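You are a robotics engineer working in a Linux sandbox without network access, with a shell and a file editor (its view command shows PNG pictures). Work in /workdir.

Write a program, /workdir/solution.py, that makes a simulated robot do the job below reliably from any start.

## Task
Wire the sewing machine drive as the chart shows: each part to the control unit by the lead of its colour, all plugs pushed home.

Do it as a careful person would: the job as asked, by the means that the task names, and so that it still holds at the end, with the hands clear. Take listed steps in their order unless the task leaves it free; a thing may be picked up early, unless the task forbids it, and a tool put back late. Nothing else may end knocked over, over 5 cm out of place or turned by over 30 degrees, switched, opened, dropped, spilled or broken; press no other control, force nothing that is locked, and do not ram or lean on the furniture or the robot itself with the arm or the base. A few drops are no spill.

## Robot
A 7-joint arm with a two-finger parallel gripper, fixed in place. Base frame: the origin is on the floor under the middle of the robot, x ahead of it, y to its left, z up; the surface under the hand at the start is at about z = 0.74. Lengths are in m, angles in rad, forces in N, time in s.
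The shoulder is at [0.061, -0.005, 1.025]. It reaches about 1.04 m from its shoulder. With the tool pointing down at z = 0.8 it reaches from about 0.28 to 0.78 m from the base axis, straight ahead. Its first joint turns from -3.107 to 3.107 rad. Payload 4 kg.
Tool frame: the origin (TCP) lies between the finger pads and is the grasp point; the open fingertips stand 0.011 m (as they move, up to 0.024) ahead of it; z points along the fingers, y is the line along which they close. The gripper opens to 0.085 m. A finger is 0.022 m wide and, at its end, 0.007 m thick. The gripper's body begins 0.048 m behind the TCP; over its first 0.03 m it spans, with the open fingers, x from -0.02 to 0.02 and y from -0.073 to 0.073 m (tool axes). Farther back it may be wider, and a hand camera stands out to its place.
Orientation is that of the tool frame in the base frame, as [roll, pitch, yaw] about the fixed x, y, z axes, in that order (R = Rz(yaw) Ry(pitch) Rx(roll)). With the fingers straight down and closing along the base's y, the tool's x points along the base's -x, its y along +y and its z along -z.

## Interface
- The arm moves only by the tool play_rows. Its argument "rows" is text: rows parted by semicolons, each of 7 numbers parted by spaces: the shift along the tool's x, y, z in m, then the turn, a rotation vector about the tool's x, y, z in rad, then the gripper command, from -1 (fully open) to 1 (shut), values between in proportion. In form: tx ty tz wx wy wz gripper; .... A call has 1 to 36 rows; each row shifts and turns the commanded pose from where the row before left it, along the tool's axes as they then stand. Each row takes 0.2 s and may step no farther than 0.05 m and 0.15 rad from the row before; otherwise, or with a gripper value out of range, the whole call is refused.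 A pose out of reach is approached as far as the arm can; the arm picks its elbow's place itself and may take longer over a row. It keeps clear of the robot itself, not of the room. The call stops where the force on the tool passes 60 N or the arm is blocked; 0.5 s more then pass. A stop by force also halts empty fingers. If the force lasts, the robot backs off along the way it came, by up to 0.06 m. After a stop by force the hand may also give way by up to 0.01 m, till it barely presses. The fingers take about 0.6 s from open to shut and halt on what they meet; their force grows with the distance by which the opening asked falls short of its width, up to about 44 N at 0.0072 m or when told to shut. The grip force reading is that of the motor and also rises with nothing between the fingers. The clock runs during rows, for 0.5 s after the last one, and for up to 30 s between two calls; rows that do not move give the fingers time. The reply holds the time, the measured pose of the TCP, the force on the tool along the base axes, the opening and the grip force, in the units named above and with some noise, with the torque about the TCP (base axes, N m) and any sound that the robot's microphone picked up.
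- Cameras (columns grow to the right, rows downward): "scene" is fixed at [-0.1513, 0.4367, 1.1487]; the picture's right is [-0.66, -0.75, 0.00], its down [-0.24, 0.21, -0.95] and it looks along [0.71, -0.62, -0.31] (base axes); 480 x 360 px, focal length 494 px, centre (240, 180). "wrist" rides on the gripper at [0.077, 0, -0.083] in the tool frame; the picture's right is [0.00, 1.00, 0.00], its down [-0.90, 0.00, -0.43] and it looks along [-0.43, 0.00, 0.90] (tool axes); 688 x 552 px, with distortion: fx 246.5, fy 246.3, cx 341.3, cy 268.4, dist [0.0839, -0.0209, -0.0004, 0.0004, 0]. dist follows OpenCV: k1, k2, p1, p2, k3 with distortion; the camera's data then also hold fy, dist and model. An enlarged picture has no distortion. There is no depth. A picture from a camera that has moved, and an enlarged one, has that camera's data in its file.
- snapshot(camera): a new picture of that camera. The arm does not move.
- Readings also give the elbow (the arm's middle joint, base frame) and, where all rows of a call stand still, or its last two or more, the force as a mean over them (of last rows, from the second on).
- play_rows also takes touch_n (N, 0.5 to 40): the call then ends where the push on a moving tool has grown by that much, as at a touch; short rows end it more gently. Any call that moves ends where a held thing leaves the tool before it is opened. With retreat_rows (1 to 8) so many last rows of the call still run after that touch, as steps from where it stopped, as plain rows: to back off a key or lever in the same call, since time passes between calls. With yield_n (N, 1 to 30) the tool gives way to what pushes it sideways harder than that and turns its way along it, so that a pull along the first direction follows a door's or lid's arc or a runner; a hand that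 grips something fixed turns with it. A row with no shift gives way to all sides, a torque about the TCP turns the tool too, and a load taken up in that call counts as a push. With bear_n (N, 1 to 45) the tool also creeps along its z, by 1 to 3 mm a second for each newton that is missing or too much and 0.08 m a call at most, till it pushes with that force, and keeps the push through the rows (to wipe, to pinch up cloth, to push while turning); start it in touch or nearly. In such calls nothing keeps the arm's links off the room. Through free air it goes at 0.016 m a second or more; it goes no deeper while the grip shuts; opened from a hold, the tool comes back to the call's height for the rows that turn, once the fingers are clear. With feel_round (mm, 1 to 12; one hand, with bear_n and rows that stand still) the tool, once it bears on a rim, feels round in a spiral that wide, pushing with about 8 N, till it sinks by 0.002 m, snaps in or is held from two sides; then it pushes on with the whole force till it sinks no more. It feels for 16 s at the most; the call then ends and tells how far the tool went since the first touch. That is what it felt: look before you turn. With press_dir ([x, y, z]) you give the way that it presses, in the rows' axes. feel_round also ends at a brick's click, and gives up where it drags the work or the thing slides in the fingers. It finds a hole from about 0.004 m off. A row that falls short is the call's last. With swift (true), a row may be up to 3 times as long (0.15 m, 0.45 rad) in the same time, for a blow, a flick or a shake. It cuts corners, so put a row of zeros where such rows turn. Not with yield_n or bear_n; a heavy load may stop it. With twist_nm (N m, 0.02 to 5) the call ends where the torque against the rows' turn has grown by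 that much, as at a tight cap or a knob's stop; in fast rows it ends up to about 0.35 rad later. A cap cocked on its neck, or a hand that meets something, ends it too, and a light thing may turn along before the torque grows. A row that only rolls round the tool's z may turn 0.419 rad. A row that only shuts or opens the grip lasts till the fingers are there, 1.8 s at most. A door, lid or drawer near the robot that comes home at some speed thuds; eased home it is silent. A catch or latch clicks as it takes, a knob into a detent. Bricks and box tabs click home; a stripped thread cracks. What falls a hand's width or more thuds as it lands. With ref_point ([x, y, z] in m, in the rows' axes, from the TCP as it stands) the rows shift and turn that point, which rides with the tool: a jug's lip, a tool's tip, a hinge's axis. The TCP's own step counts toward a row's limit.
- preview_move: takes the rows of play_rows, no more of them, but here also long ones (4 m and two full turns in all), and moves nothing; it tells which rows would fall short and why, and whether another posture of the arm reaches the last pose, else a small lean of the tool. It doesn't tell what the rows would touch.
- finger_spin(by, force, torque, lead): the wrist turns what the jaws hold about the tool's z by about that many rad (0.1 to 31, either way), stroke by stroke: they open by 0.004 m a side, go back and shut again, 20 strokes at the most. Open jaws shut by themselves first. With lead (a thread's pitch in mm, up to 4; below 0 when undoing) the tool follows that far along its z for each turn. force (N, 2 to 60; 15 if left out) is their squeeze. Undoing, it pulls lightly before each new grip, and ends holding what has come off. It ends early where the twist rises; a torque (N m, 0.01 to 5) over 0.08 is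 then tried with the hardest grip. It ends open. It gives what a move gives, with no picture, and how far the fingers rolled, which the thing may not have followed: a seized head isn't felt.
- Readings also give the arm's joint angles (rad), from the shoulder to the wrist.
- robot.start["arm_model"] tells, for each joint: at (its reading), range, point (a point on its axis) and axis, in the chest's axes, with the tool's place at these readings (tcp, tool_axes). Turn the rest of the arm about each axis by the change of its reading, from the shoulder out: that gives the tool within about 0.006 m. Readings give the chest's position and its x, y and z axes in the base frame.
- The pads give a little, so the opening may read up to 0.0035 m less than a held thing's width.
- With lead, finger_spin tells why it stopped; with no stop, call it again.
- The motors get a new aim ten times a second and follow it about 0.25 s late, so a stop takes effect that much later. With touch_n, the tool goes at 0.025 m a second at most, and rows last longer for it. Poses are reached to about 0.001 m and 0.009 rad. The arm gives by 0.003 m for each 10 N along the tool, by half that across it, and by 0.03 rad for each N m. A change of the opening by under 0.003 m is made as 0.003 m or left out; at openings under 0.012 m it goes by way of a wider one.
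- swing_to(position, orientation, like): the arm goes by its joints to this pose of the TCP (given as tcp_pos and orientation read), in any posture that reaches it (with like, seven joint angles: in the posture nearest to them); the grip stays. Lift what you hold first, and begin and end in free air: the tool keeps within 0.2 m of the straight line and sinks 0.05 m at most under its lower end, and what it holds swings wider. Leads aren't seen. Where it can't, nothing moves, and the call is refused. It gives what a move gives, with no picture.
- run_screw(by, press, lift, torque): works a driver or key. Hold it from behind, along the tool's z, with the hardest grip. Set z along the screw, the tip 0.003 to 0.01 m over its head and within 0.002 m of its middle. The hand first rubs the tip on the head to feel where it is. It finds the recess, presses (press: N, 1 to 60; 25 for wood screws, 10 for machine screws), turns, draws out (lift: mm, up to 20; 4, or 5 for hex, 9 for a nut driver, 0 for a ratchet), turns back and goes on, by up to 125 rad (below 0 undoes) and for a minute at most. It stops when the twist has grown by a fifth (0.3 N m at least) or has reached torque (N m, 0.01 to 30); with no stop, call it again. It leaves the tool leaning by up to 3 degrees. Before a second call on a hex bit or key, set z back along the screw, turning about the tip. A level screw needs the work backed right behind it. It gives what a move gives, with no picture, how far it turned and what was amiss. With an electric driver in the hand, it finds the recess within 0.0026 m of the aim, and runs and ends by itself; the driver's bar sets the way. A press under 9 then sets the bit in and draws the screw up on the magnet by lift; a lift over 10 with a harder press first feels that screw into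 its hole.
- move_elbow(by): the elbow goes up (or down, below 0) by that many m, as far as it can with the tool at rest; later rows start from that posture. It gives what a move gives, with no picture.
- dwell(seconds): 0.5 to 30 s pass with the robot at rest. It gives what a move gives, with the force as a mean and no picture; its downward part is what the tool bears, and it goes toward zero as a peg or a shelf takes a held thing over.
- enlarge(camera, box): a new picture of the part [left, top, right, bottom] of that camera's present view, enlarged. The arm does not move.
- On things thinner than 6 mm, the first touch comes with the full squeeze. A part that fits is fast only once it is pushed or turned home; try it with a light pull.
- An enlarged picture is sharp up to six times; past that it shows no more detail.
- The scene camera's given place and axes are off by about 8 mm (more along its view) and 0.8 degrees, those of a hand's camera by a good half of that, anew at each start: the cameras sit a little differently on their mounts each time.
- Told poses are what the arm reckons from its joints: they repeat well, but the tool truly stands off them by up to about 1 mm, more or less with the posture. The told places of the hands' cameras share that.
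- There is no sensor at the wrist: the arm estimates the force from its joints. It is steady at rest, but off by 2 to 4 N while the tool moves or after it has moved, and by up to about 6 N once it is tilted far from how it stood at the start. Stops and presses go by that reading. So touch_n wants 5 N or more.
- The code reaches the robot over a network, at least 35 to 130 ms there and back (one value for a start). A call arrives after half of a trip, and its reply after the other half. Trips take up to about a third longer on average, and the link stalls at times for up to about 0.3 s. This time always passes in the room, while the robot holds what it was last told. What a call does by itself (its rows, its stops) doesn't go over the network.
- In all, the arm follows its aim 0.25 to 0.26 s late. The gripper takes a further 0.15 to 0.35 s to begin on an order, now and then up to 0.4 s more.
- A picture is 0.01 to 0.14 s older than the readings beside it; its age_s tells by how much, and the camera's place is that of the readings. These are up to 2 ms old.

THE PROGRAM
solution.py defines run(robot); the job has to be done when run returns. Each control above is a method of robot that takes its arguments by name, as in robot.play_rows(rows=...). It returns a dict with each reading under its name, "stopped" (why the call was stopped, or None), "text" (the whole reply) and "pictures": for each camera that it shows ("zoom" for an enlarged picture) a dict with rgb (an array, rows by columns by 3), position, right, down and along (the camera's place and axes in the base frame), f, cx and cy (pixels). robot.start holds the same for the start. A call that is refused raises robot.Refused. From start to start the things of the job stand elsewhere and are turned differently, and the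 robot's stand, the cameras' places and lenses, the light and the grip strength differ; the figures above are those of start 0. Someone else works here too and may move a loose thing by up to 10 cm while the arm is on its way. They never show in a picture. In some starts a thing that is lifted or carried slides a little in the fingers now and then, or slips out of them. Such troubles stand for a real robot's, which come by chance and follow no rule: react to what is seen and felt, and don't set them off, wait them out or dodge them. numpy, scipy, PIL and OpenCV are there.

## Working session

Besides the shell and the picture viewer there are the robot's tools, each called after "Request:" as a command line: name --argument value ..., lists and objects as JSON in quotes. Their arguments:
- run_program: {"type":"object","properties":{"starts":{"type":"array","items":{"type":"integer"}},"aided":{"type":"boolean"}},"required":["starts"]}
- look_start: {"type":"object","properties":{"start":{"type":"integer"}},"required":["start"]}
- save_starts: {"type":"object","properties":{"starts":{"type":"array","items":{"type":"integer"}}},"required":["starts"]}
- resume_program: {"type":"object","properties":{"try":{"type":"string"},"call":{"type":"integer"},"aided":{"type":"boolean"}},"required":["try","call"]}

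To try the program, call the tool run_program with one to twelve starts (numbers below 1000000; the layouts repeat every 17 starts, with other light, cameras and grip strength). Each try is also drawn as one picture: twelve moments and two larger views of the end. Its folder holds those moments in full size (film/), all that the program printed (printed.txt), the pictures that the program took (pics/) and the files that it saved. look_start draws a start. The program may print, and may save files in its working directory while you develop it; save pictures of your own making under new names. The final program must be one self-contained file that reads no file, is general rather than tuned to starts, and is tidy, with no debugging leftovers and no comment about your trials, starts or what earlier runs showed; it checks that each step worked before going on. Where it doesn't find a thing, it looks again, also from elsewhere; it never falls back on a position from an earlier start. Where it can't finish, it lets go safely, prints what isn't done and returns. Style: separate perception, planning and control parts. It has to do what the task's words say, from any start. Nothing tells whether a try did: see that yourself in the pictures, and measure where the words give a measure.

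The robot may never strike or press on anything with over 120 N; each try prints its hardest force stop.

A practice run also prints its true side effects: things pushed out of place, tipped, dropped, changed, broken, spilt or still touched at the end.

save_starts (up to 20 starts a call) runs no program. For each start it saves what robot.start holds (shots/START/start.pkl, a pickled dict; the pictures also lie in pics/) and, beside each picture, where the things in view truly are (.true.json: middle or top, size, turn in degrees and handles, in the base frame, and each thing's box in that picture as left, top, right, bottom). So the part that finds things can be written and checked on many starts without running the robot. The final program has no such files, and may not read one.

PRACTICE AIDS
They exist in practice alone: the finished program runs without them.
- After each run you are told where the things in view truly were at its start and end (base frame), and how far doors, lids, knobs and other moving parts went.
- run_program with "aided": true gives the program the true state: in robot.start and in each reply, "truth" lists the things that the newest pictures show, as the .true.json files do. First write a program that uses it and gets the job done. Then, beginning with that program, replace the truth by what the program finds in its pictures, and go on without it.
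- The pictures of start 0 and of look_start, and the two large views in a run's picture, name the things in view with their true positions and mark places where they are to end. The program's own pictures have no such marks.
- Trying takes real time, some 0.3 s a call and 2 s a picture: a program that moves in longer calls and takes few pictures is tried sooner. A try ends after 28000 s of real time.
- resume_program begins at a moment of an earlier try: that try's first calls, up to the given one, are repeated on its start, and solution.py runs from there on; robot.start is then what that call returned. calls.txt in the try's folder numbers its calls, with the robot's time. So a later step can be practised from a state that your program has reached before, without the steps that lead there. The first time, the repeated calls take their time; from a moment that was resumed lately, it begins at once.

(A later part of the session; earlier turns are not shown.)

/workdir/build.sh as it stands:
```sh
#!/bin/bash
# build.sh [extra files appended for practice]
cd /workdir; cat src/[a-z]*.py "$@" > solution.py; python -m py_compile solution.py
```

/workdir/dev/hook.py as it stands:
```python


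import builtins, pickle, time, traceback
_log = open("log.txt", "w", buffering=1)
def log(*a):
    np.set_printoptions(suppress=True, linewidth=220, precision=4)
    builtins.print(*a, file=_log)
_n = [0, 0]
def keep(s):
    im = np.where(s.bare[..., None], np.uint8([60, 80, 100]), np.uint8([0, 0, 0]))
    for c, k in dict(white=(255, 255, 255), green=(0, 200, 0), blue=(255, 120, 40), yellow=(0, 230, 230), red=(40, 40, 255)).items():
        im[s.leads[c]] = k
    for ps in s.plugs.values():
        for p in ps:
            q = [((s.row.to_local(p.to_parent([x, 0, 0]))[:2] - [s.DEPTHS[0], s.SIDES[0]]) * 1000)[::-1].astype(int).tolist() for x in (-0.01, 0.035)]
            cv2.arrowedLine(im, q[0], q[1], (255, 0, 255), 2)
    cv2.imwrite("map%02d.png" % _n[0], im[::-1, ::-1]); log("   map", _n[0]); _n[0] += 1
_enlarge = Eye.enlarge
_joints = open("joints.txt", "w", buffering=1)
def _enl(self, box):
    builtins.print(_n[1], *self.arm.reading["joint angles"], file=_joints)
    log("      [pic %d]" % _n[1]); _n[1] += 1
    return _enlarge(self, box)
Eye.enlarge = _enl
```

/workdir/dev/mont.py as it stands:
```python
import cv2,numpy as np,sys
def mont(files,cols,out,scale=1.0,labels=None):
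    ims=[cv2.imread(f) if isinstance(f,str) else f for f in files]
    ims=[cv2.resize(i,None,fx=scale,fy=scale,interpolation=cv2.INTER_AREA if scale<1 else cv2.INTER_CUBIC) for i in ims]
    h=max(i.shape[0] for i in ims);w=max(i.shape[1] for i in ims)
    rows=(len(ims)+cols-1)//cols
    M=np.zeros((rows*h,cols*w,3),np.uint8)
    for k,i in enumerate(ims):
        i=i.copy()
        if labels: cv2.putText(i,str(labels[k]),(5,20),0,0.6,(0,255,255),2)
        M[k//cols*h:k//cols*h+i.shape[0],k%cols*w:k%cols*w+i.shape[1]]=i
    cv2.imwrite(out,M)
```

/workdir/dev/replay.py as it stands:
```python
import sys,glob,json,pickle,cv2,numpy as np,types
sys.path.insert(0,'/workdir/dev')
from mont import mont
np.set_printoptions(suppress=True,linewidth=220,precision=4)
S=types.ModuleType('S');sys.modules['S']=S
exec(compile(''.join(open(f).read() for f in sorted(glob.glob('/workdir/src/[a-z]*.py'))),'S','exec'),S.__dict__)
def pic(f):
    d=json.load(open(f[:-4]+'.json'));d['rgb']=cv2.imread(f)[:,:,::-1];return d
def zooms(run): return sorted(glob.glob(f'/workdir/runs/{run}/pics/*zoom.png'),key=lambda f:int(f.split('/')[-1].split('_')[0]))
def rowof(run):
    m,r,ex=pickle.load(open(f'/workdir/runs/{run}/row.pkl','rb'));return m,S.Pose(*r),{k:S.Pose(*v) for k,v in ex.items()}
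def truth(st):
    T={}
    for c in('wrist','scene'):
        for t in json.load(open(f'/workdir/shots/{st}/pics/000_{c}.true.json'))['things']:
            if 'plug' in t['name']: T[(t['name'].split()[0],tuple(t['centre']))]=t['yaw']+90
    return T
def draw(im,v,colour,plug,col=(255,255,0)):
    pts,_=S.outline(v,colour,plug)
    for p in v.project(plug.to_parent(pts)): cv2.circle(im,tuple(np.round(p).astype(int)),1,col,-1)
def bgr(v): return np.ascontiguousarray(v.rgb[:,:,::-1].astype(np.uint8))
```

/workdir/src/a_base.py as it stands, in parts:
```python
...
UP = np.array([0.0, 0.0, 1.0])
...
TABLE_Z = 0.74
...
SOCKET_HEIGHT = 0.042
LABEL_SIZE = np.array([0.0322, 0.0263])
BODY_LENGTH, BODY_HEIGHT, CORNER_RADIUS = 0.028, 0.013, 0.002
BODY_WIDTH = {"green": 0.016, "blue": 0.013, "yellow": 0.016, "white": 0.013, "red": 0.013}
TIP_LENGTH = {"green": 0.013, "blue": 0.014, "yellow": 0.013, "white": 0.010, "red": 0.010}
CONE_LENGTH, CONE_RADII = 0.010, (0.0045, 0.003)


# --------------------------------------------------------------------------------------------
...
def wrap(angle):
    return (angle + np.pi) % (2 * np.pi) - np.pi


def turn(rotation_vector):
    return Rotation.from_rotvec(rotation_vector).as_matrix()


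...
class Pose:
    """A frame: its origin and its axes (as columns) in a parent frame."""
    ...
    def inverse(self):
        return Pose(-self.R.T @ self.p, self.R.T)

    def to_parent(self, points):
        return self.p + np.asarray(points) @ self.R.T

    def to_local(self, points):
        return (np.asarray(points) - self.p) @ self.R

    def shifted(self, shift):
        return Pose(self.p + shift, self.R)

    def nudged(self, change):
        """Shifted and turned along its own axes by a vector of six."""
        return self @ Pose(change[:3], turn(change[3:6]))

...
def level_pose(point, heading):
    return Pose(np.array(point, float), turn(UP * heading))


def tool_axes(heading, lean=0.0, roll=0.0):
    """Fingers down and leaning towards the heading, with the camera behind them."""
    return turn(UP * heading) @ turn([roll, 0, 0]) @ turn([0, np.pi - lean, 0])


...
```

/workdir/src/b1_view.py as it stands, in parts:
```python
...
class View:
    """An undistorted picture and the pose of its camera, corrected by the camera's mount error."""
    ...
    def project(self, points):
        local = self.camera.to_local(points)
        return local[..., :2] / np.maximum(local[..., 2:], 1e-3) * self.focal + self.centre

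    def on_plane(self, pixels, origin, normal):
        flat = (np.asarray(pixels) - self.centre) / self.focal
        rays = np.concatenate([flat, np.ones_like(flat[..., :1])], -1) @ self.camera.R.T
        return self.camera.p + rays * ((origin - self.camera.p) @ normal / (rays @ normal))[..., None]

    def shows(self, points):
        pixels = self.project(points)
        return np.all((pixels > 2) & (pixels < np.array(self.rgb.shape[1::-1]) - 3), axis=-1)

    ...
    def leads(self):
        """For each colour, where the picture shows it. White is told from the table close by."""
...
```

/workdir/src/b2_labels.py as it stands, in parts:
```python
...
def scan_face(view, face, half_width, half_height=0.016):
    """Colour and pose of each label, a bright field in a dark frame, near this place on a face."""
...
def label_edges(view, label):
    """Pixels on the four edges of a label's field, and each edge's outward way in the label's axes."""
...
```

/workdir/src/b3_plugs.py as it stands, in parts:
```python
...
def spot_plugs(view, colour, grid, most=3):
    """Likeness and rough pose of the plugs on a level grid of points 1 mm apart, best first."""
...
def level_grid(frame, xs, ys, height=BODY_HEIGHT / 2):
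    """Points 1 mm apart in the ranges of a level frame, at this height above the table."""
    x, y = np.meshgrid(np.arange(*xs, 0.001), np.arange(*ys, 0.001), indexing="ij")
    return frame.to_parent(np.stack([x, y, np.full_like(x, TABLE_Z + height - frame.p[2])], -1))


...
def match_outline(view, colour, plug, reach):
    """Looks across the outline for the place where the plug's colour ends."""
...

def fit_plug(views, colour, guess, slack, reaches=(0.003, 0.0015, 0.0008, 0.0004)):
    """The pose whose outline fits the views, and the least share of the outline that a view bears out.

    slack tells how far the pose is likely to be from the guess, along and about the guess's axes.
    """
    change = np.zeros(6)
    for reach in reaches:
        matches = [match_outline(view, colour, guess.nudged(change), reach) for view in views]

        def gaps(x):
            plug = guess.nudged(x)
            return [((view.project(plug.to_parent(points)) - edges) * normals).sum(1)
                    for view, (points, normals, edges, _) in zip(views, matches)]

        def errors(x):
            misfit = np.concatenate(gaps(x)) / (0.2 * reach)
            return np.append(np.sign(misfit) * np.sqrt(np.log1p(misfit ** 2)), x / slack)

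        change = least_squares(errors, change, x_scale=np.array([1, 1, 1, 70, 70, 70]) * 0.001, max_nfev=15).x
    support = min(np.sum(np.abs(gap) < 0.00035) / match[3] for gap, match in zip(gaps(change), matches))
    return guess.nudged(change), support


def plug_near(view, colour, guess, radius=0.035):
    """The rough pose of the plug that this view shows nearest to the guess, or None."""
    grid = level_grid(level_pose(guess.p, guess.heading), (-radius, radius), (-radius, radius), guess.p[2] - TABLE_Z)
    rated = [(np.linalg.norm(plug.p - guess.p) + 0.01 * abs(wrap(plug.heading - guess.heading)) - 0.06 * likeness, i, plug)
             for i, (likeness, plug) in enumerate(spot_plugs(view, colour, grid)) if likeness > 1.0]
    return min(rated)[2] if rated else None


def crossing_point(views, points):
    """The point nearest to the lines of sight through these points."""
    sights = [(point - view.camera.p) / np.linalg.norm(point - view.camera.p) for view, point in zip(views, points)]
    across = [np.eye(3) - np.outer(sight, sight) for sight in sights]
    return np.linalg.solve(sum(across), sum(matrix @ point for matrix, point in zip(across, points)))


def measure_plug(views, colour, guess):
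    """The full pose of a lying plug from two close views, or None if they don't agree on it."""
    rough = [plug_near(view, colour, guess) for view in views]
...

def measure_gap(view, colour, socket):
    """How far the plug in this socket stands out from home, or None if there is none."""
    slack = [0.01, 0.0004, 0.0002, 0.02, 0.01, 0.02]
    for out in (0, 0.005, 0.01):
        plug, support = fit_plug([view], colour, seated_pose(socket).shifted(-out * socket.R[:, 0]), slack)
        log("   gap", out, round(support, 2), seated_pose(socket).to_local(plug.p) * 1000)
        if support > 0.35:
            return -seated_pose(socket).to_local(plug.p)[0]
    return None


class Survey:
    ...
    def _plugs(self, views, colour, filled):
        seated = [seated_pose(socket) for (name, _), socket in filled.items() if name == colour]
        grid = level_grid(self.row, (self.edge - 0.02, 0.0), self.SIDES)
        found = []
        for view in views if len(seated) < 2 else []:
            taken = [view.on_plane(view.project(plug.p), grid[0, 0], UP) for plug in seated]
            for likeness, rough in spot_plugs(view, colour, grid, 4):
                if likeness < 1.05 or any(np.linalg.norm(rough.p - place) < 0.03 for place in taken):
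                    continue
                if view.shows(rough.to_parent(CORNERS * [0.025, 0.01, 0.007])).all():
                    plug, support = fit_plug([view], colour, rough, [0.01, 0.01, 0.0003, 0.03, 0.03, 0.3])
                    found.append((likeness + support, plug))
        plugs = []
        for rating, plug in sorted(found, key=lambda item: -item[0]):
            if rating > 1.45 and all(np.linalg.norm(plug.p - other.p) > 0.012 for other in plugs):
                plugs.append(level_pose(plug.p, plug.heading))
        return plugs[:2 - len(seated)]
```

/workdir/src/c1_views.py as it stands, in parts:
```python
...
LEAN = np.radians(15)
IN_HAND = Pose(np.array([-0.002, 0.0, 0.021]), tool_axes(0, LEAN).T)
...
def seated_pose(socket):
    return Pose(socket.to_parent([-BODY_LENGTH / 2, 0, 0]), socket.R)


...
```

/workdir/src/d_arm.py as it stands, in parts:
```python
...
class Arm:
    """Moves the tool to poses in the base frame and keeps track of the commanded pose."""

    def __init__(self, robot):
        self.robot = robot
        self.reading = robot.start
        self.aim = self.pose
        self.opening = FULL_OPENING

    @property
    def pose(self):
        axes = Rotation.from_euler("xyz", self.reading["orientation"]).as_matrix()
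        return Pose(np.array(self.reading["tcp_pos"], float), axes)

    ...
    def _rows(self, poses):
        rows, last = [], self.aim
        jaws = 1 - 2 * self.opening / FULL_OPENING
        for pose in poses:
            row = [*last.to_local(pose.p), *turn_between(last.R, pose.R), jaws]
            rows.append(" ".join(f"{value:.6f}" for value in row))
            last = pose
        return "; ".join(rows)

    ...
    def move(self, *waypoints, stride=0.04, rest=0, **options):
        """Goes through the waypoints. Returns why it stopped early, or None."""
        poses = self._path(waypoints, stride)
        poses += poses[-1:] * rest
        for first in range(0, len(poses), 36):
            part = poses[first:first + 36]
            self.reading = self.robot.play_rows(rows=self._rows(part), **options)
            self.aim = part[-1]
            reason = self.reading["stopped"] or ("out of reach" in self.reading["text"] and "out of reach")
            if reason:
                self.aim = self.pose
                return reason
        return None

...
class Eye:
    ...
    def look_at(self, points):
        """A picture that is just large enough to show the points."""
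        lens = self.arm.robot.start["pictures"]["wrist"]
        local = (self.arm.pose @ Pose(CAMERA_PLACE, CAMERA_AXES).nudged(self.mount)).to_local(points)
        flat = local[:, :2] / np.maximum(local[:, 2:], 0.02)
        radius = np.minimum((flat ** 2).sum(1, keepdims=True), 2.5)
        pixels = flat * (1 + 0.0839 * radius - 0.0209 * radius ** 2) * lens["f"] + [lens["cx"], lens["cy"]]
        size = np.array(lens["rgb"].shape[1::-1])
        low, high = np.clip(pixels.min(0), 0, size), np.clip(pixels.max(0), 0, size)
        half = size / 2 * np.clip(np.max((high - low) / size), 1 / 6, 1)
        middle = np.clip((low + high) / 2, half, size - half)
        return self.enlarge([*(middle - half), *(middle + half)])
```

View /workdir/dev/m1.png

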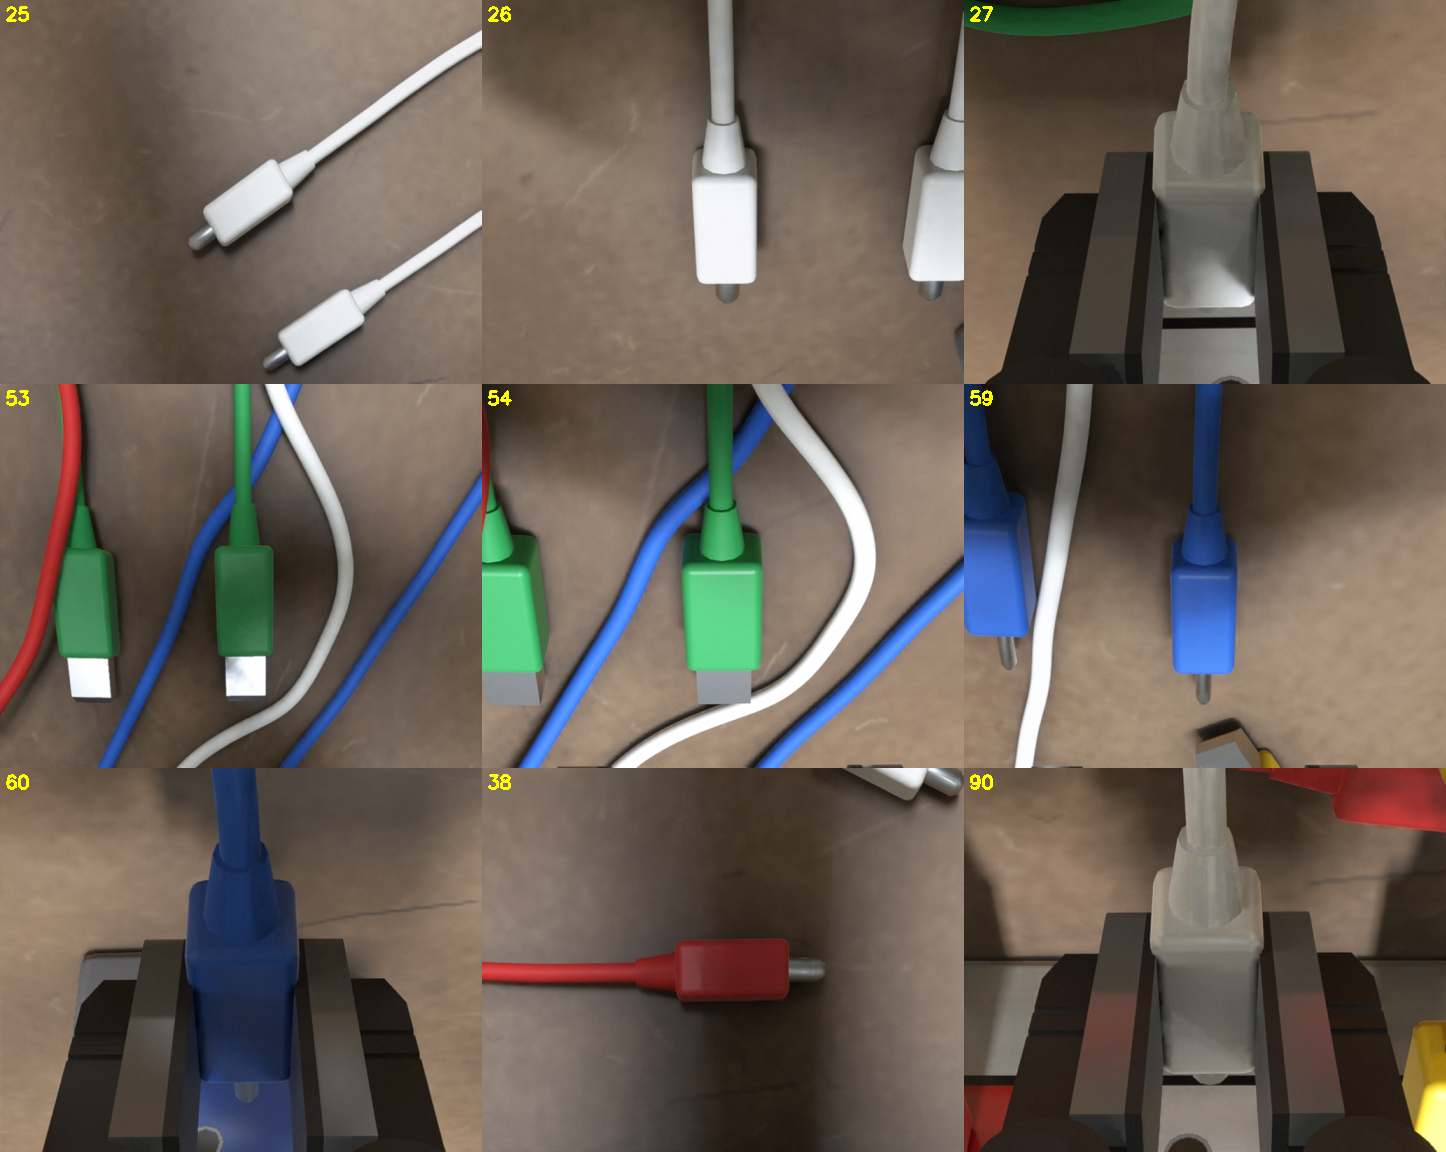

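```bash
cd /workdir && tail -8 runs/017_start0/calls.txt | cut -c1-300; awk 'NR%6==0' runs/017_start0/joints.txt; echo; awk 'NR%6==0' runs/017_start13/joints.txt; python - <<'E'
import pickle
s=pickle.load(open('/workdir/shots/0/start.pkl','rb'))
print(s['arm_model']['range']); print(s.keys())
E
```

```text
311 468.3 s play_rows
312 469.5 s play_rows
313 474.7 s play_rows
314 474.8 s enlarge
315 477.3 s play_rows
316 478.5 s play_rows
317 479.5 s play_rows
318 480.9 s play_rows
5 -1.138 1.143 -1.326 1.264 -2.494 -1.386 -0.005
11 -1.487 0.876 -1.204 1.405 -2.44 -1.068 0.326
17 -0.887 0.777 -0.862 1.923 -2.152 -0.597 -0.557
23 -1.141 0.518 -1.203 1.712 -2.635 -1.267 -0.168
29 -0.309 0.501 -1.101 1.676 -2.674 -1.253 -0.885
35 -1.161 0.536 -1.241 1.717 -2.615 -1.274 -0.199
41 -0.314 0.513 -1.121 1.674 -2.662 -1.264 -0.908
47 -0.602 1.051 -0.918 0.677 -2.372 -1.735 0.086
53 -0.002 0.572 -0.429 1.934 -2.494 -0.862 -2.269
59 -0.705 0.562 -0.586 2.028 -2.278 -0.754 -1.955
65 -0.012 0.834 -0.796 1.859 -1.974 -0.759 -1.484
71 -0.206 0.649 -0.497 2.033 -2.201 -0.417 -1.019
77 -0.335 0.391 -0.222 2.257 -2.412 -0.463 -1.634
83 -0.543 0.984 -0.677 0.721 -2.58 -1.66 0.113
89 -0.07 0.538 -0.298 1.963 -2.543 -0.782 -2.114

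5 -0.173 1.169 -1.326 1.164 -2.464 -1.377 -0.108
11 -0.527 0.895 -1.196 1.353 -2.375 -1.08 0.159
17 0.054 0.883 -0.906 1.728 -2.122 -0.742 -0.641
23 -0.106 0.658 -1.197 1.536 -2.524 -1.37 -0.363
29 -0.096 0.646 -1.171 1.538 -2.543 -1.361 -0.346
35 -0.335 0.922 -1.101 0.972 -2.351 -1.614 0.291
41 -0.105 0.653 -1.19 1.541 -2.529 -1.367 -0.353
47 0.658 0.689 -1.066 1.395 -2.545 -1.401 -0.935
53 -0.485 1.164 -1.527 1.791 -1.967 -1.443 1.47
59 -0.492 0.99 -1.14 1.724 -2.461 -1.025 1.379
65 0.642 0.468 -0.173 2.079 -2.546 -0.611 -1.749
71 0.15 0.883 -0.956 1.56 -2.361 -1.115 0.344
77 0.754 0.609 -0.836 1.396 -2.691 -1.335 -0.824
83 -0.298 1.004 -1.307 1.751 -2.112 -1.251 1.58
89 -0.246 1.396 -1.693 1.627 -1.922 -1.48 0.693
95 -0.143 0.913 -1.162 1.854 -1.885 -1.114 -1.765
101 -0.367 1.047 -1.426 0.956 -2.086 -1.761 0.183
107 0.162 0.979 -1.115 1.419 -2.201 -1.204 -0.574
113 -0.347 0.974 -1.246 0.963 -2.231 -1.681 0.237
[[-3.05433, 3.05433], [-2.19911, 2.19911], [-3.05433, 3.05433], [0.03491, 2.53073], [-3.05433, 3.05433], [-2.04204, 2.04204], [-3.05433, 3.05433]]
dict_keys(['stopped', 'text', 'clock', 'tcp_pos', 'orientation', 'ft_force', 'wrist_torque', 'grip_width', 'grip_force', 'joint angles', 'elbow', 'chest position', 'chest axes', 'pictures', 'arm_model'])
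```

```bash
cd /workdir && cat > dev/t7.py <<'E'
from replay import *
S.log=print
run='017_start13'; Z=zooms(run); m,row,so=rowof(run)
vs=[S.View(pic(Z[i]),m) for i in (53,54)]
g=S.level_pose(row.to_parent([-0.174,-0.203,0.0065]),row.heading+np.radians(112))
ims=[]
for v in vs:
    p=S.plug_near(v,'green',g); print(p.p,np.degrees(p.heading))
    f,s=S.fit_plug([v],'green',p,[0.01,0.01,0.0005,0.05,0.05,0.3]); print(f.p,s)
    im=bgr(v); draw(im,v,'green',f); ims+= [im, cv2.cvtColor((v.leads['green']*255).astype(np.uint8),cv2.COLOR_GRAY2BGR)]
S.measure_plug(vs,'green',f)
mont(ims,4,'dev/m1.png',0.55)
E
python dev/t7.py
```

```text
[0.5519 0.0832 0.7465] 157.5
[0.5512 0.0821 0.7462] 0.9574468085106383
[0.5501 0.084  0.7465] 157.5
[0.5507 0.0831 0.7444] 0.9545454545454546
   measure green [np.float64(0.24), np.float64(0.31), np.float64(0.24), np.float64(0.31)] [0.5513 0.0823 0.7451] [105.9  -0.1 156.7]
```

```bash
cd /workdir && grep enlarge runs/017_start13/calls.txt | awk '{print NR-1, $0}' | sed -n '34p;74p;67p'; grep -A12 -E "pic (33|73)\]" runs/017_start13/log.txt | cut -c1-150; python - <<'E'
import sys; sys.path.insert(0,'dev')
from replay import *
m,row,so=rowof('017_start13')
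for k,v in so.items(): print(k,row.to_local(v.p)*1000,np.degrees(v.heading))
E
```

```text
33 108 154.8 s enlarge
66 227 345.4 s enlarge
73 258 387.6 s enlarge
      [pic 33]
   held 0.61 [-0.8161 -0.466   0.1309] [ 1.3 -4.4  1.1]
     push [-8.      0.0477  1.3291] [-9.2374  0.3892  1.0709] [-2.8402  1.6111  1.76  ] 
     push [-4.      0.0477  1.3291] [-7.2579  0.5363  1.1709] [-6.287   2.7396  2.03  ] 
     push [0.     0.2696 1.3381] [-4.0048  0.4042  1.0709] [-8.5525  3.6806  4.05  ] 
     push [4.     0.7738 1.9531] [-1.9544  0.4809  1.0709] [-10.9823   2.7685   4.46  ] SNAP
     push [8.     1.0044 2.6911] [-1.7421  0.4108  1.1709] [-17.9485   3.1797   4.9   ] 
     unloaded [-1.0908  3.0869  1.1   ]
      [pic 34]
   gap 0 0.64 [-0.5579  0.533   0.0094]
   RESULT ('red', 'unit') True 0.0005579239762277067
      [pic 35]
      [pic 36]
--
      [pic 73]
   held 0.61 [ 0.3938 -0.5867 -0.2959] [-0.4 -0.3  0.1]
     push [-11.       0.0978   0.846 ] [-10.6891  -0.1492   0.054 ] [-2.1201 -0.3745  1.44  ] 
     push [-7.      0.0978  0.846 ] [-9.063  -0.0732  0.554 ] [-4.4227  1.0111  2.68  ] 
     push [-3.      0.0978  1.05  ] [-5.9522  0.0782  0.654 ] [-6.5667  1.4638  2.47  ] 
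     push [1.     0.0978 1.191 ] [-4.3256  0.0127  0.654 ] [-12.3512   1.5583   4.07  ] 
     push [5.     0.0978 1.812 ] [-0.083   0.0264  0.654 ] [-12.04     1.5452   4.73  ] SNAP
     push [9.     0.0978 2.631 ] [0.0584 0.0268 0.754 ] [-19.2301   1.1756   5.68  ] 
     unloaded [-3.61    1.1763  1.44  ]
      [pic 74]
   gap 0 0.63 [-0.8519 -0.1589  0.372 ]
   RESULT ('yellow', 'unit') True 0.0008518770378612027
      [pic 75]
('white', 'part') [   2.3899 -365.1018   41.111 ] 44.837663717464004
('red', 'part') [   1.7831 -274.9436   41.1257] 44.80091859783909
('yellow', 'part') [   1.7851 -174.8523   40.6817] 44.834184334336676
('red', 'unit') [  1.3031 -83.9798  40.7656] 44.83482855953089
('white', 'unit') [  1.0776 -41.8894  40.7264] 44.820790386616416
('yellow', 'unit') [ 1.1193 -0.0043 40.7453] 44.81564125781151
('blue', 'unit') [ 0.4933 42.0434 40.9175] 44.86404543728411
('green', 'unit') [ 0.9991 84.1133 40.3691] 44.86410727777141
('blue', 'part') [  0.1514 185.0177  40.815 ] 44.79769894695046
('green', 'part') [ -0.6422 335.0202  40.8948] 44.96645821136924
```

```bash
cd /workdir && python - <<'E'
import re
s=open('src/d_arm.py').read()
s=s.replace('''    """Moves the tool to poses in the base frame and keeps track of the commanded pose."""''','''    """Moves the tool to poses in the base frame. Rows are reckoned from the measured pose."""''')
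s=s.replace("        self.aim = self.pose\n        self.opening","        self.opening")
s=s.replace("            self.aim = part[-1]\n","").replace("                self.aim = self.pose\n","").replace("        self.aim = self.pose\n","")
s=s.replace('''        rows, last = [], self.aim
''','''        rows, last = [], self.pose
''').replace("self.aim","self.pose")
open('src/d_arm.py','w').write(s)
for f in('src/e1_sockets.py','src/e2_job.py'):
    s=open(f).read().replace("arm.aim","arm.pose"); open(f,'w').write(s)
E
sed -n 28,60p src/d_arm.py
cat > dev/x1.py <<'E'

def run(robot):
    arm = Arm(robot)
    arm.opening = 0.0
    h = np.radians(44.82)
    R = turn(UP * h)
    base = arm.pose
    tip = 0.013 if arm.width > 0.0145 else 0.010
    base = Pose(base.p + R @ [0.022, 0, 0], tool_axes(h, LEAN))   # tip at the face
    def arrive(p):
        for _ in range(3):
            arm.move(p, stride=0.01, rest=1)
            if np.linalg.norm(arm.pose.p - p.p) < 0.00025: break
    def rel(): return (arm.pose.p - base.p) @ R * 1000
    for y, z in [(0,0),(0,1),(0,2),(0,3),(0,-1),(0,-2),(0,-3),(1,0),(2,0),(3,0),(-1,0),(-2,0),(-3,0)]:
        arrive(base.shifted(R @ [-0.004, y/1000, z/1000]))
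        f0 = arm.force; s = rel()
        arm.move(arm.pose.shifted(R @ [0.011, 0, 0]), stride=0.004, rest=2)
        log((y, z), s.round(1), rel().round(1), ((arm.force - f0) @ R).round(1), "snap" in arm.reading["text"])
        arm.move(arm.pose.shifted(R @ [-0.012, 0, 0]), stride=0.004, rest=1)
    arrive(base.shifted(R @ [-0.002, 0.002, 0.0025]))
    f0 = arm.force
    d = arm.pose.R.T @ R[:, 0]
    arm.move(arm.pose, rest=2, bear_n=28, press_dir=d.tolist(), feel_round=4)
    log(rel().round(1), ((arm.force - f0) @ R).round(1), arm.reading["text"])
E
./build.sh dev/hook.py dev/x1.py
```

```text
    def _rows(self, poses):
        rows, last = [], self.pose
        jaws = 1 - 2 * self.opening / FULL_OPENING
        for pose in poses:
            row = [*last.to_local(pose.p), *turn_between(last.R, pose.R), jaws]
            rows.append(" ".join(f"{value:.6f}" for value in row))
            last = pose
        return "; ".join(rows)

    def _path(self, waypoints, stride):
        poses = [self.pose]
        for waypoint in waypoints:
            poses += steps_between(poses[-1], waypoint, stride)
        return poses[1:]

    def reaches(self, *waypoints):
        poses = self._path(waypoints, 0.045)
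        keep = np.unique(np.linspace(0, len(poses) - 1, 12).round().astype(int))
        return "would fall short" not in self.robot.preview_move(rows=self._rows([poses[i] for i in keep]))

    def move(self, *waypoints, stride=0.04, rest=0, **options):
        """Goes through the waypoints. Returns why it stopped early, or None."""
        poses = self._path(waypoints, stride)
        poses += poses[-1:] * rest
        for first in range(0, len(poses), 36):
            part = poses[first:first + 36]
            self.reading = self.robot.play_rows(rows=self._rows(part), **options)
            reason = self.reading["stopped"] or ("out of reach" in self.reading["text"] and "out of reach")
            if reason:
                return reason
        return None

    def set_opening(self, opening):
```

Request:
resume_program --try "017_start13" --call 258

```text
start 13: the program ran to its end; ended at 471 s after 65 calls; force stops 0; side effects: md yellow lead b is still touched; picture: runs/018_start13/film.png
truly, at the start (base frame, m): green lead middle [0.688, 0.05, 0.743]; green plug middle [0.55, 0.083, 0.746], turned 67.0 degrees; green plug middle [0.568, 0.126, 0.746], turned 67.0 degrees; blue lead middle [0.565, 0.05, 0.743]; blue plug middle [0.464, 0.151, 0.746], turned 36.0 degrees; blue plug middle [0.501, 0.177, 0.746], turned 36.0 degrees; yellow lead middle [0.297, 0.288, 0.743]; yellow plug middle [0.41, 0.203, 0.746], turned -117.0 degrees; yellow plug middle [0.431, 0.244, 0.746], turned -117.0 degrees; white lead middle [0.237, 0.472, 0.743]; white plug middle [0.366, 0.419, 0.746], turned -103.0 degrees; white plug middle [0.376, 0.464, 0.746], turned -103.0 degrees; red lead middle [0.591, 0.205, 0.743]; red plug middle [0.47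, 0.275, 0.746], turned 50.0 degrees; red plug middle [0.499, 0.31, 0.746], turned 50.0 degrees
truly, at the end (base frame, m): green lead middle [0.645, 0.083, 0.745]; green plug middle [0.564, 0.2, 0.747], turned 26.0 degrees; green plug middle [0.544, 0.156, 0.746], turned 75.0 degrees; blue lead middle [0.354, 0.288, 0.752]; blue plug middle [0.391, 0.469, 0.782], turned -45.0 degrees; blue plug middle [0.529, 0.196, 0.746], turned -101.0 degrees; yellow lead middle [0.492, 0.184, 0.761]; yellow plug middle [0.647, 0.216, 0.782], turned -46.0 degrees; yellow plug middle [0.523, 0.34, 0.783], turned -45.0 degrees; white lead middle [0.582, 0.1, 0.754]; white plug middle [0.777, 0.078, 0.782], turned -47.0 degrees; white plug middle [0.461, 0.286, 0.747], turned 33.0 degrees; red lead middle [0.562, 0.179, 0.752]; red plug middle [0.581, 0.279, 0.782], turned -46.0 degrees; red plug middle [0.5, 0.309, 0.746], turned 37.0 degrees; wiring chart middle [0.653, 0.606, 0.873], turned -45.0 degrees
```

```bash
cd /workdir && cat runs/018_start13/log.txt
```

```text
(0, 0) [-3.5  0.4 -0.6] [5.4 0.6 0. ] [-6.9 -0.3  2.3] False
(0, 1) [-3.5  0.3  1.2] [4.8 0.4 0.1] [-3.9 -1.4 -0.6] False
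(0, 2) [-4.1 -0.   1.6] [4.5 0.6 1.5] [-4.2  2.2 -0.6] False
(0, 3) [-3.8  0.2  2.7] [4.9 0.2 1.9] [-3.1 -0.1 -1.5] False
(0, -1) [-3.2 -0.8 -0.7] [-0.2 -0.1 -0.6] [-15.1   0.9   5.5] False
(0, -2) [-4.  -0.1 -1.2] [-0.6 -0.1 -1.2] [-14.5   1.2   5.6] False
(0, -3) [-4.2  0.2 -3.6] [-1.  -0.1 -4.2] [-16.2   0.7   3.9] False
(1, 0) [-4.2  0.6 -0.3] [4.8 0.9 0.5] [-4.6 -0.1  2.8] False
(2, 0) [-3.8  2.   0. ] [5.2 0.9 0.5] [-5.5 -0.   3.4] False
(3, 0) [-4.5  2.7  0.3] [4.8 1.1 0.1] [-4.7 -2.2  1.2] False
(-1, 0) [-4.2 -0.9  0. ] [-0.9 -1.3 -0.6] [-12.3   0.2   3.2] False
(-2, 0) [-3.6 -2.2  0.5] [-1.1 -2.1 -0.5] [-14.1   1.    2.7] False
(-3, 0) [-3.9 -2.2 -0.6] [-1.1 -3.1 -1. ] [-15.9   0.4   4.1] False
[12.8  1.   2. ] [-8.7 -0.6  0.7] clock: 470.8
tcp_pos: [0.5184, 0.3355, 0.8028]
orientation: [-3.138, 0.201, -2.358]
ft_force: [-1.4, -1.3, -1.0]
mean force: [-7.35, -8.27, 2.56]
wrist_torque: [0.06, -0.02, -0.03]
grip_width: 0.0159
grip_force: 36.6
joint angles: [0.234, 0.867, -0.653, 1.6, -2.4, -0.71, -0.414]
elbow: [0.3709, 0.067, 1.3001]
joints allow a turn about the tool's z of: [3.142, -3.84]
the tool went since the first touch: [0.0071, 0.0068, 0.0005]
chest position: [0.0002, 0.0, 1.025]
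chest axes: [[1.0, 0.0, 0.0], [0.0, 1.0, 0.0], [0.0, 0.0, 1.0]]
heard: snap
stops so far: 2
stopped in row 3: it sank and bears again, or is held from two sides; the commanded pose is now the measured one
```

```bash
cd /workdir && cat > dev/cal2.py <<'E'
from replay import *
from scipy.optimize import least_squares
for run in sys.argv[1:]:
    Z=zooms(run); m,row,so=rowof(run)
    vs=[S.View(pic(f),m) for f in Z[2:22]]
    keys=list(so)
    sight=[]
    for i,v in enumerate(vs):
        for k in keys:
            if v.shows(so[k].to_parent(S.CORNERS*[0,0.018,0.015])).all():
                f=[l for c,l in S.scan_face(v,so[k],0.008,0.008) if c==k[0]]
                if f:
                    e=S.label_edges(v,f[0])
                    if len(e[0])>25: sight.append((i,k,e))
    for mode in('size','bias','both'):
        def err(x):
            out=[]
            size=np.array([0.032,0.026])+(x[7:9]*1e-3 if mode!='bias' else 0); b=x[9] if mode!='size' else 0
            for v in vs: v.camera=v.told.nudged(x[:6])
            for i,k,(px,ow) in sight:
                j=keys.index(k); L=S.level_pose(x[10+3*j:13+3*j],x[6]); v=vs[i]
                loc=L.to_local(v.on_plane(px,L.p,L.R[:,0]))
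                per=np.array([np.linalg.norm(v.project(L.to_parent([o*0.001]))-v.project(L.to_parent([o*0]))) for o in ([np.array([0,1,0]),np.array([0,0,1])])])
                out.append(1000*((loc*ow).sum(1)-np.abs(ow[:,1:])@size/2)-b*(np.abs(ow[:,1:])@(1/per)))
            return np.concatenate(out+[x[7:10]*1e-3])
        x0=np.concatenate([m,[row.heading,0,0,0],*[so[k].p for k in keys]])
        f=least_squares(err,x0,loss='soft_l1',f_scale=0.1,x_scale='jac',max_nfev=15)
        P=np.array([row.to_local(f.x[10+3*j:13+3*j]) for j in range(10)])*1000
        print(run,mode,len(sight),'med %.3f'%np.median(abs(f.fun)),f.x[:6]*1000,f.x[7:10],'u %.2f z %.2f'%(P[3:8,0].mean(),P[3:8,2].mean()))
E
python dev/cal2.py 017_start0 017_start13 016_start1 016_start4 016_start33 2>&1 | tail -20
```

```text
017_start0 size 56 med 0.077 [ 6.1661 -3.155   6.8679  1.2784  0.0888  2.9724] [0.3014 0.3045 0.    ] u -0.30 z 41.31
017_start0 bias 56 med 0.083 [ 6.1581 -3.0317  6.9612  1.7712  0.1092  2.9635] [-0.      0.      0.3264] u -0.30 z 41.33
017_start0 both 56 med 0.074 [ 6.1435 -3.1096  6.8693  1.4518  0.1852  2.9623] [0.1836 0.1629 0.1594] u -0.30 z 41.32
017_start13 size 56 med 0.089 [ 0.7966  0.3631  6.6392 -3.5207 -5.4744  5.3887] [ 0.2993  0.3104 -0.    ] u 0.03 z 41.47
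017_start13 bias 56 med 0.084 [ 0.8334  0.5117  6.7628 -2.8876 -5.6246  5.4063] [ 0.     -0.      0.3288] u 0.01 z 41.49
017_start13 both 56 med 0.084 [ 0.8067  0.4273  6.6744 -3.248  -5.5138  5.3543] [0.1631 0.1473 0.1775] u 0.02 z 41.48
Traceback (most recent call last):
  File "/workdir/dev/cal2.py", line 28, in <module>
    P=np.array([row.to_local(f.x[10+3*j:13+3*j]) for j in range(10)])*1000
                ~~~~~~~~~~~~^^^^^^^^^^^^^^^^^^^^
  File "S", line 77, in to_local
ValueError: operands could not be broadcast together with shapes (0,) (3,) 
```

```bash
cd /workdir && python - <<'E'
s=open('src/a_base.py').read()
s=s.replace("0.0322, 0.0263","0.0322, 0.0262")
s=s.replace("CONE_LENGTH, CONE_RADII = 0.010, (0.0045, 0.003)\n","CONE_LENGTH, CONE_RADII = 0.010, (0.0045, 0.003)\nCABLE_WIDTH, CABLE_SPAN = 0.0045, 0.38\n")
open('src/a_base.py','w').write(s)

s=open('src/b3_plugs.py').read()
a=s.index("def fit_plug("); b=s.index("def measure_gap(")
s=s[:a]+'''def fit_plug(views, colour, guess, slack, reaches=(0.003, 0.0015, 0.0008, 0.0004)):
    """The pose whose outline fits the views, and the least share of the outline that a view bears out.

    slack tells how far the pose is likely to be from the guess, along and about the guess's axes:
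    as six numbers, or as rows of six if the plug can only move in some ways. The camera's places
    may disagree a little between the views.
    """
    ways = np.diag(slack) if np.ndim(slack) == 1 else np.array(slack)

    def poses(x):
        plug = guess.nudged(x[:len(ways)] @ ways)
        return [plug] + [plug.shifted(0.0004 * shift) for shift in x[len(ways):].reshape(-1, 3)]

    def gaps(x):
        return [((view.project(plug.to_parent(points)) - edges) * normals).sum(1)
                for view, plug, (points, normals, edges, _) in zip(views, poses(x), matches)]

    def errors(x, scale):
        misfit = np.concatenate(gaps(x)) / scale
        return np.append(np.sign(misfit) * np.sqrt(np.log1p(misfit ** 2)), x)

    change = np.zeros(len(ways) + 3 * len(views) - 3)
    for reach in reaches:
        matches = [match_outline(view, colour, plug, reach) for view, plug in zip(views, poses(change))]
        change = least_squares(errors, change, x_scale="jac", max_nfev=15, args=(0.2 * reach,)).x
    support = min(np.sum(np.abs(gap) < 0.00035) / match[3] for gap, match in zip(gaps(change), matches))
    return poses(change)[0], support


def is_seated(view, plug, seated):
    """Whether this rough find is really one of the plugs in the sockets, seen against the table."""
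    for other in seated:
        along, across, _ = other.to_local(view.on_plane(view.project(plug.p), other.p, UP))
        if -0.028 < along < 0.04 and abs(across) < (0.018 if along > 0.01 else 0.008):
            return True
    return False


def plug_near(view, colour, guess, seated, radius=0.035):
    """The rough pose of the loose plug that this view shows nearest to the guess, or None."""
    grid = level_grid(level_pose(guess.p, guess.heading), (-radius, radius), (-radius, radius), guess.p[2] - TABLE_Z)
    found = [(likeness, plug) for likeness, plug in spot_plugs(view, colour, grid)
             if likeness > 1.0 and not is_seated(view, plug, seated)]

    def doubt(item):
        likeness, plug = item
        return np.linalg.norm(plug.p - guess.p) + 0.01 * abs(wrap(plug.heading - guess.heading)) - 0.06 * likeness

    return min(found, key=doubt)[1] if found else None


def crossing_point(views, points):
    """The point nearest to the lines of sight through these points."""
    sights = [(point - view.camera.p) / np.linalg.norm(point - view.camera.p) for view, point in zip(views, points)]
    across = [np.eye(3) - np.outer(sight, sight) for sight in sights]
    return np.linalg.solve(sum(across), sum(matrix @ point for matrix, point in zip(across, points)))


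def measure_plug(views, colour, guess, seated):
    """The full pose of a lying plug from two close views, or None if they don't agree on it."""
    starts = [guess.p]
    other = plug_near(views[1], colour, guess, seated)
    if other is not None:
        starts.append(crossing_point(views, [guess.p, other.p]))
    rolls = (0, np.pi / 2) if BODY_WIDTH[colour] > BODY_HEIGHT else (0,)
    fits = [fit_plug(views, colour, Pose(start, guess.R @ turn([roll, 0, 0])), [0.01, 0.01, 0.004, 0.15, 0.15, 0.2])
            for start in starts for roll in rolls]
    plug, support = max(fits, key=lambda fit: fit[1])
    log("   measure", colour, np.array([fit[1] for fit in fits]).round(2), plug.p, np.degrees(Rotation.from_matrix(plug.R).as_euler("xyz")).round(1))
    return plug if support > 0.35 else None


def measure_held_plug(view, colour, tool, expected):
    """The pose of the plug in the tool's frame, or None.

    The pads leave it free only to slide and pitch, and its distance from the camera doesn't show.
    """
    guess = tool @ expected
    x, _, z = guess.to_local(view.camera.p) / np.linalg.norm(view.camera.p - guess.p)
    ways = np.array([[0.004 * z, 0, -0.004 * x, 0, 0, 0], [0, 0.002, 0, 0, 0, 0], [0, 0, 0, 0, 0.06, 0]])
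    plug, support = fit_plug([view], colour, guess, ways)
    if support < 0.5:
        starts = [guess.nudged([slide, 0, pitch] @ ways) for slide in (-1.2, 0, 1.2) for pitch in (-4, 0, 4)]
        plug, support = max([(plug, support)] + [fit_plug([view], colour, start, ways) for start in starts],
                            key=lambda fit: fit[1])
    off = guess.inverse() @ plug
    log("   held %.2f" % support, (off.p * 1000).round(1), np.degrees(Rotation.from_matrix(off.R).as_euler("xyz")[1]).round(1))
    return tool.inverse() @ plug if support > 0.25 else None


'''+s[b:]
s=s.replace('''        log("   gap", out, round(support, 2), seated_pose(socket).to_local(plug.p) * 1000)
''','''        log("   gap", out, round(support, 2), (seated_pose(socket).to_local(plug.p) * 1000).round(1))
''')
s=s.replace('''            taken = [view.on_plane(view.project(plug.p), grid[0, 0], UP) for plug in seated]
''','').replace("if likeness < 1.05 or any(np.linalg.norm(rough.p - place) < 0.03 for place in taken):","if likeness < 1.05 or is_seated(view, rough, seated):")
open('src/b3_plugs.py','w').write(s)
E
cat > dev/t7.py <<'E'
from replay import *
S.log=print
run='017_start13'; Z=zooms(run); m,row,so=rowof(run)
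import time
for c,i,u,v_,h in [('green',53,-174,-203,112),('white',25,-68,166,-59),('green',83,-125,-148,120),('white',88,-94,6,75),('blue',104,-116,-86,-62)]:
    vs=[S.View(pic(Z[j]),m) for j in (i,i+1)]
    g=S.level_pose(row.to_parent([u/1e3,v_/1e3,0.0065]),row.heading+np.radians(h))
    t=time.time()
    p=S.plug_near(vs[0],c,g,[])
    f,s=S.fit_plug(vs[:1],c,p,[0.01,0.01,0.0005,0.05,0.05,0.3])
    S.measure_plug(vs,c,S.level_pose(f.p,f.heading),[]); print(time.time()-t)
for run,L in [('017_start0',[('red',32,0,1.2),('white',54,0,1.2),('green',65,0,0),('blue',71,0,5.5),('blue',78,-9,0),('white',90,0,-3)]),('017_start13',[('white',27,0,2.5),('red',33,-9,1.3),('blue',60,0,1.8),('yellow',66,0,4),('yellow',73,0,0.6)])]:
    Z=zooms(run); m,row,so=rowof(run)
    for c,i,dx,dz in L:
        v=S.View(pic(Z[i]),m); tool=v.told@S.Pose(S.CAMERA_PLACE,S.Rotation.from_matrix(S.CAMERA_AXES).as_matrix()).inverse()
        print(c,i,end=' '); S.measure_held_plug(v,c,tool,S.IN_HAND.nudged(np.array([-dx,0,-dz,0,0,0])/1e3))
E
python dev/t7.py
```

```text
   measure green [0.94 0.65 0.94 0.71] [0.5511 0.0822 0.7459] [  0.   -1.5 157.1]
0.474956750869751
   measure white [0.79 0.78] [0.3665 0.4188 0.7448] [ -2.8   1.1 -13.4]
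0.31542205810546875
   measure green [0.68 0.57 0.68 0.58] [0.5455 0.1552 0.7452] [ -1.1  -0.4 164.6]
0.4017350673675537
   measure white [0.81 0.81] [0.4608 0.2864 0.7463] [  0.2   3.7 119.5]
0.2758336067199707
   measure blue [0.56 0.9 ] [0.5077 0.2057 0.7551] [  5.4 -12.1 -19.5]
0.30718398094177246
red 32    held 0.52 [ 4.6 -0.4  6.2] -2.2
white 54    held 0.31 [-0.4  1.2 -0.9] -19.2
green 65    held 0.00 [0. 0. 0.] 0.0
blue 71    held 0.57 [0.2 0.  0.3] 0.9
blue 78    held 0.54 [-0.1 -0.4 -0.1] 1.1
white 90    held 0.32 [-0.5  1.  -1.4] -18.3
white 27    held 0.43 [-0.4 -0.  -0.5] 2.1
red 33    held 0.51 [0.4 0.1 0.6] 0.4
blue 60    held 0.42 [3.  0.1 3.8] 17.3
yellow 66    held 0.64 [-0.3  0.2 -0.4] -0.1
yellow 73    held 0.61 [-0.2  0.1 -0.2] 0.3
```

```bash
cd /workdir && cat > dev/t8.py <<'E'
from replay import *
S.log=print
ims=[]
for run,L in [('017_start0',[('red',32,0,1.2),('white',54,0,1.2),('blue',71,0,5.5)]),('017_start13',[('white',27,0,2.5),('blue',60,0,1.8),('yellow',73,0,0.6)])]:
    Z=zooms(run); m,row,so=rowof(run)
    for c,i,dx,dz in L:
        v=S.View(pic(Z[i]),m); tool=v.told@S.Pose(S.CAMERA_PLACE,S.Rotation.from_matrix(S.CAMERA_AXES).as_matrix()).inverse()
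        e=S.IN_HAND.nudged(np.array([-dx,0,-dz,0,0,0])/1e3)
        h=S.measure_held_plug(v,c,tool,e)
        im=bgr(v); draw(im,v,c,tool@e,(0,255,0)); draw(im,v,c,tool@h,(255,0,255))
        pts,n,ed,_=S.match_outline(v,c,tool@e,0.003)
        for p in ed: cv2.circle(im,tuple(np.round(p).astype(int)),2,(0,255,255),-1)
        ims.append(im[:,170:520])
mont(ims,6,'dev/m1.png',0.8)
E
python dev/t8.py
```

```text
   held 0.52 [ 4.6 -0.4  6.2] -2.2
   held 0.31 [-0.4  1.2 -0.9] -19.2
   held 0.57 [0.2 0.  0.3] 0.9
   held 0.43 [-0.4 -0.  -0.5] 2.1
   held 0.42 [3.  0.1 3.8] 17.3
   held 0.61 [-0.2  0.1 -0.2] 0.3
```

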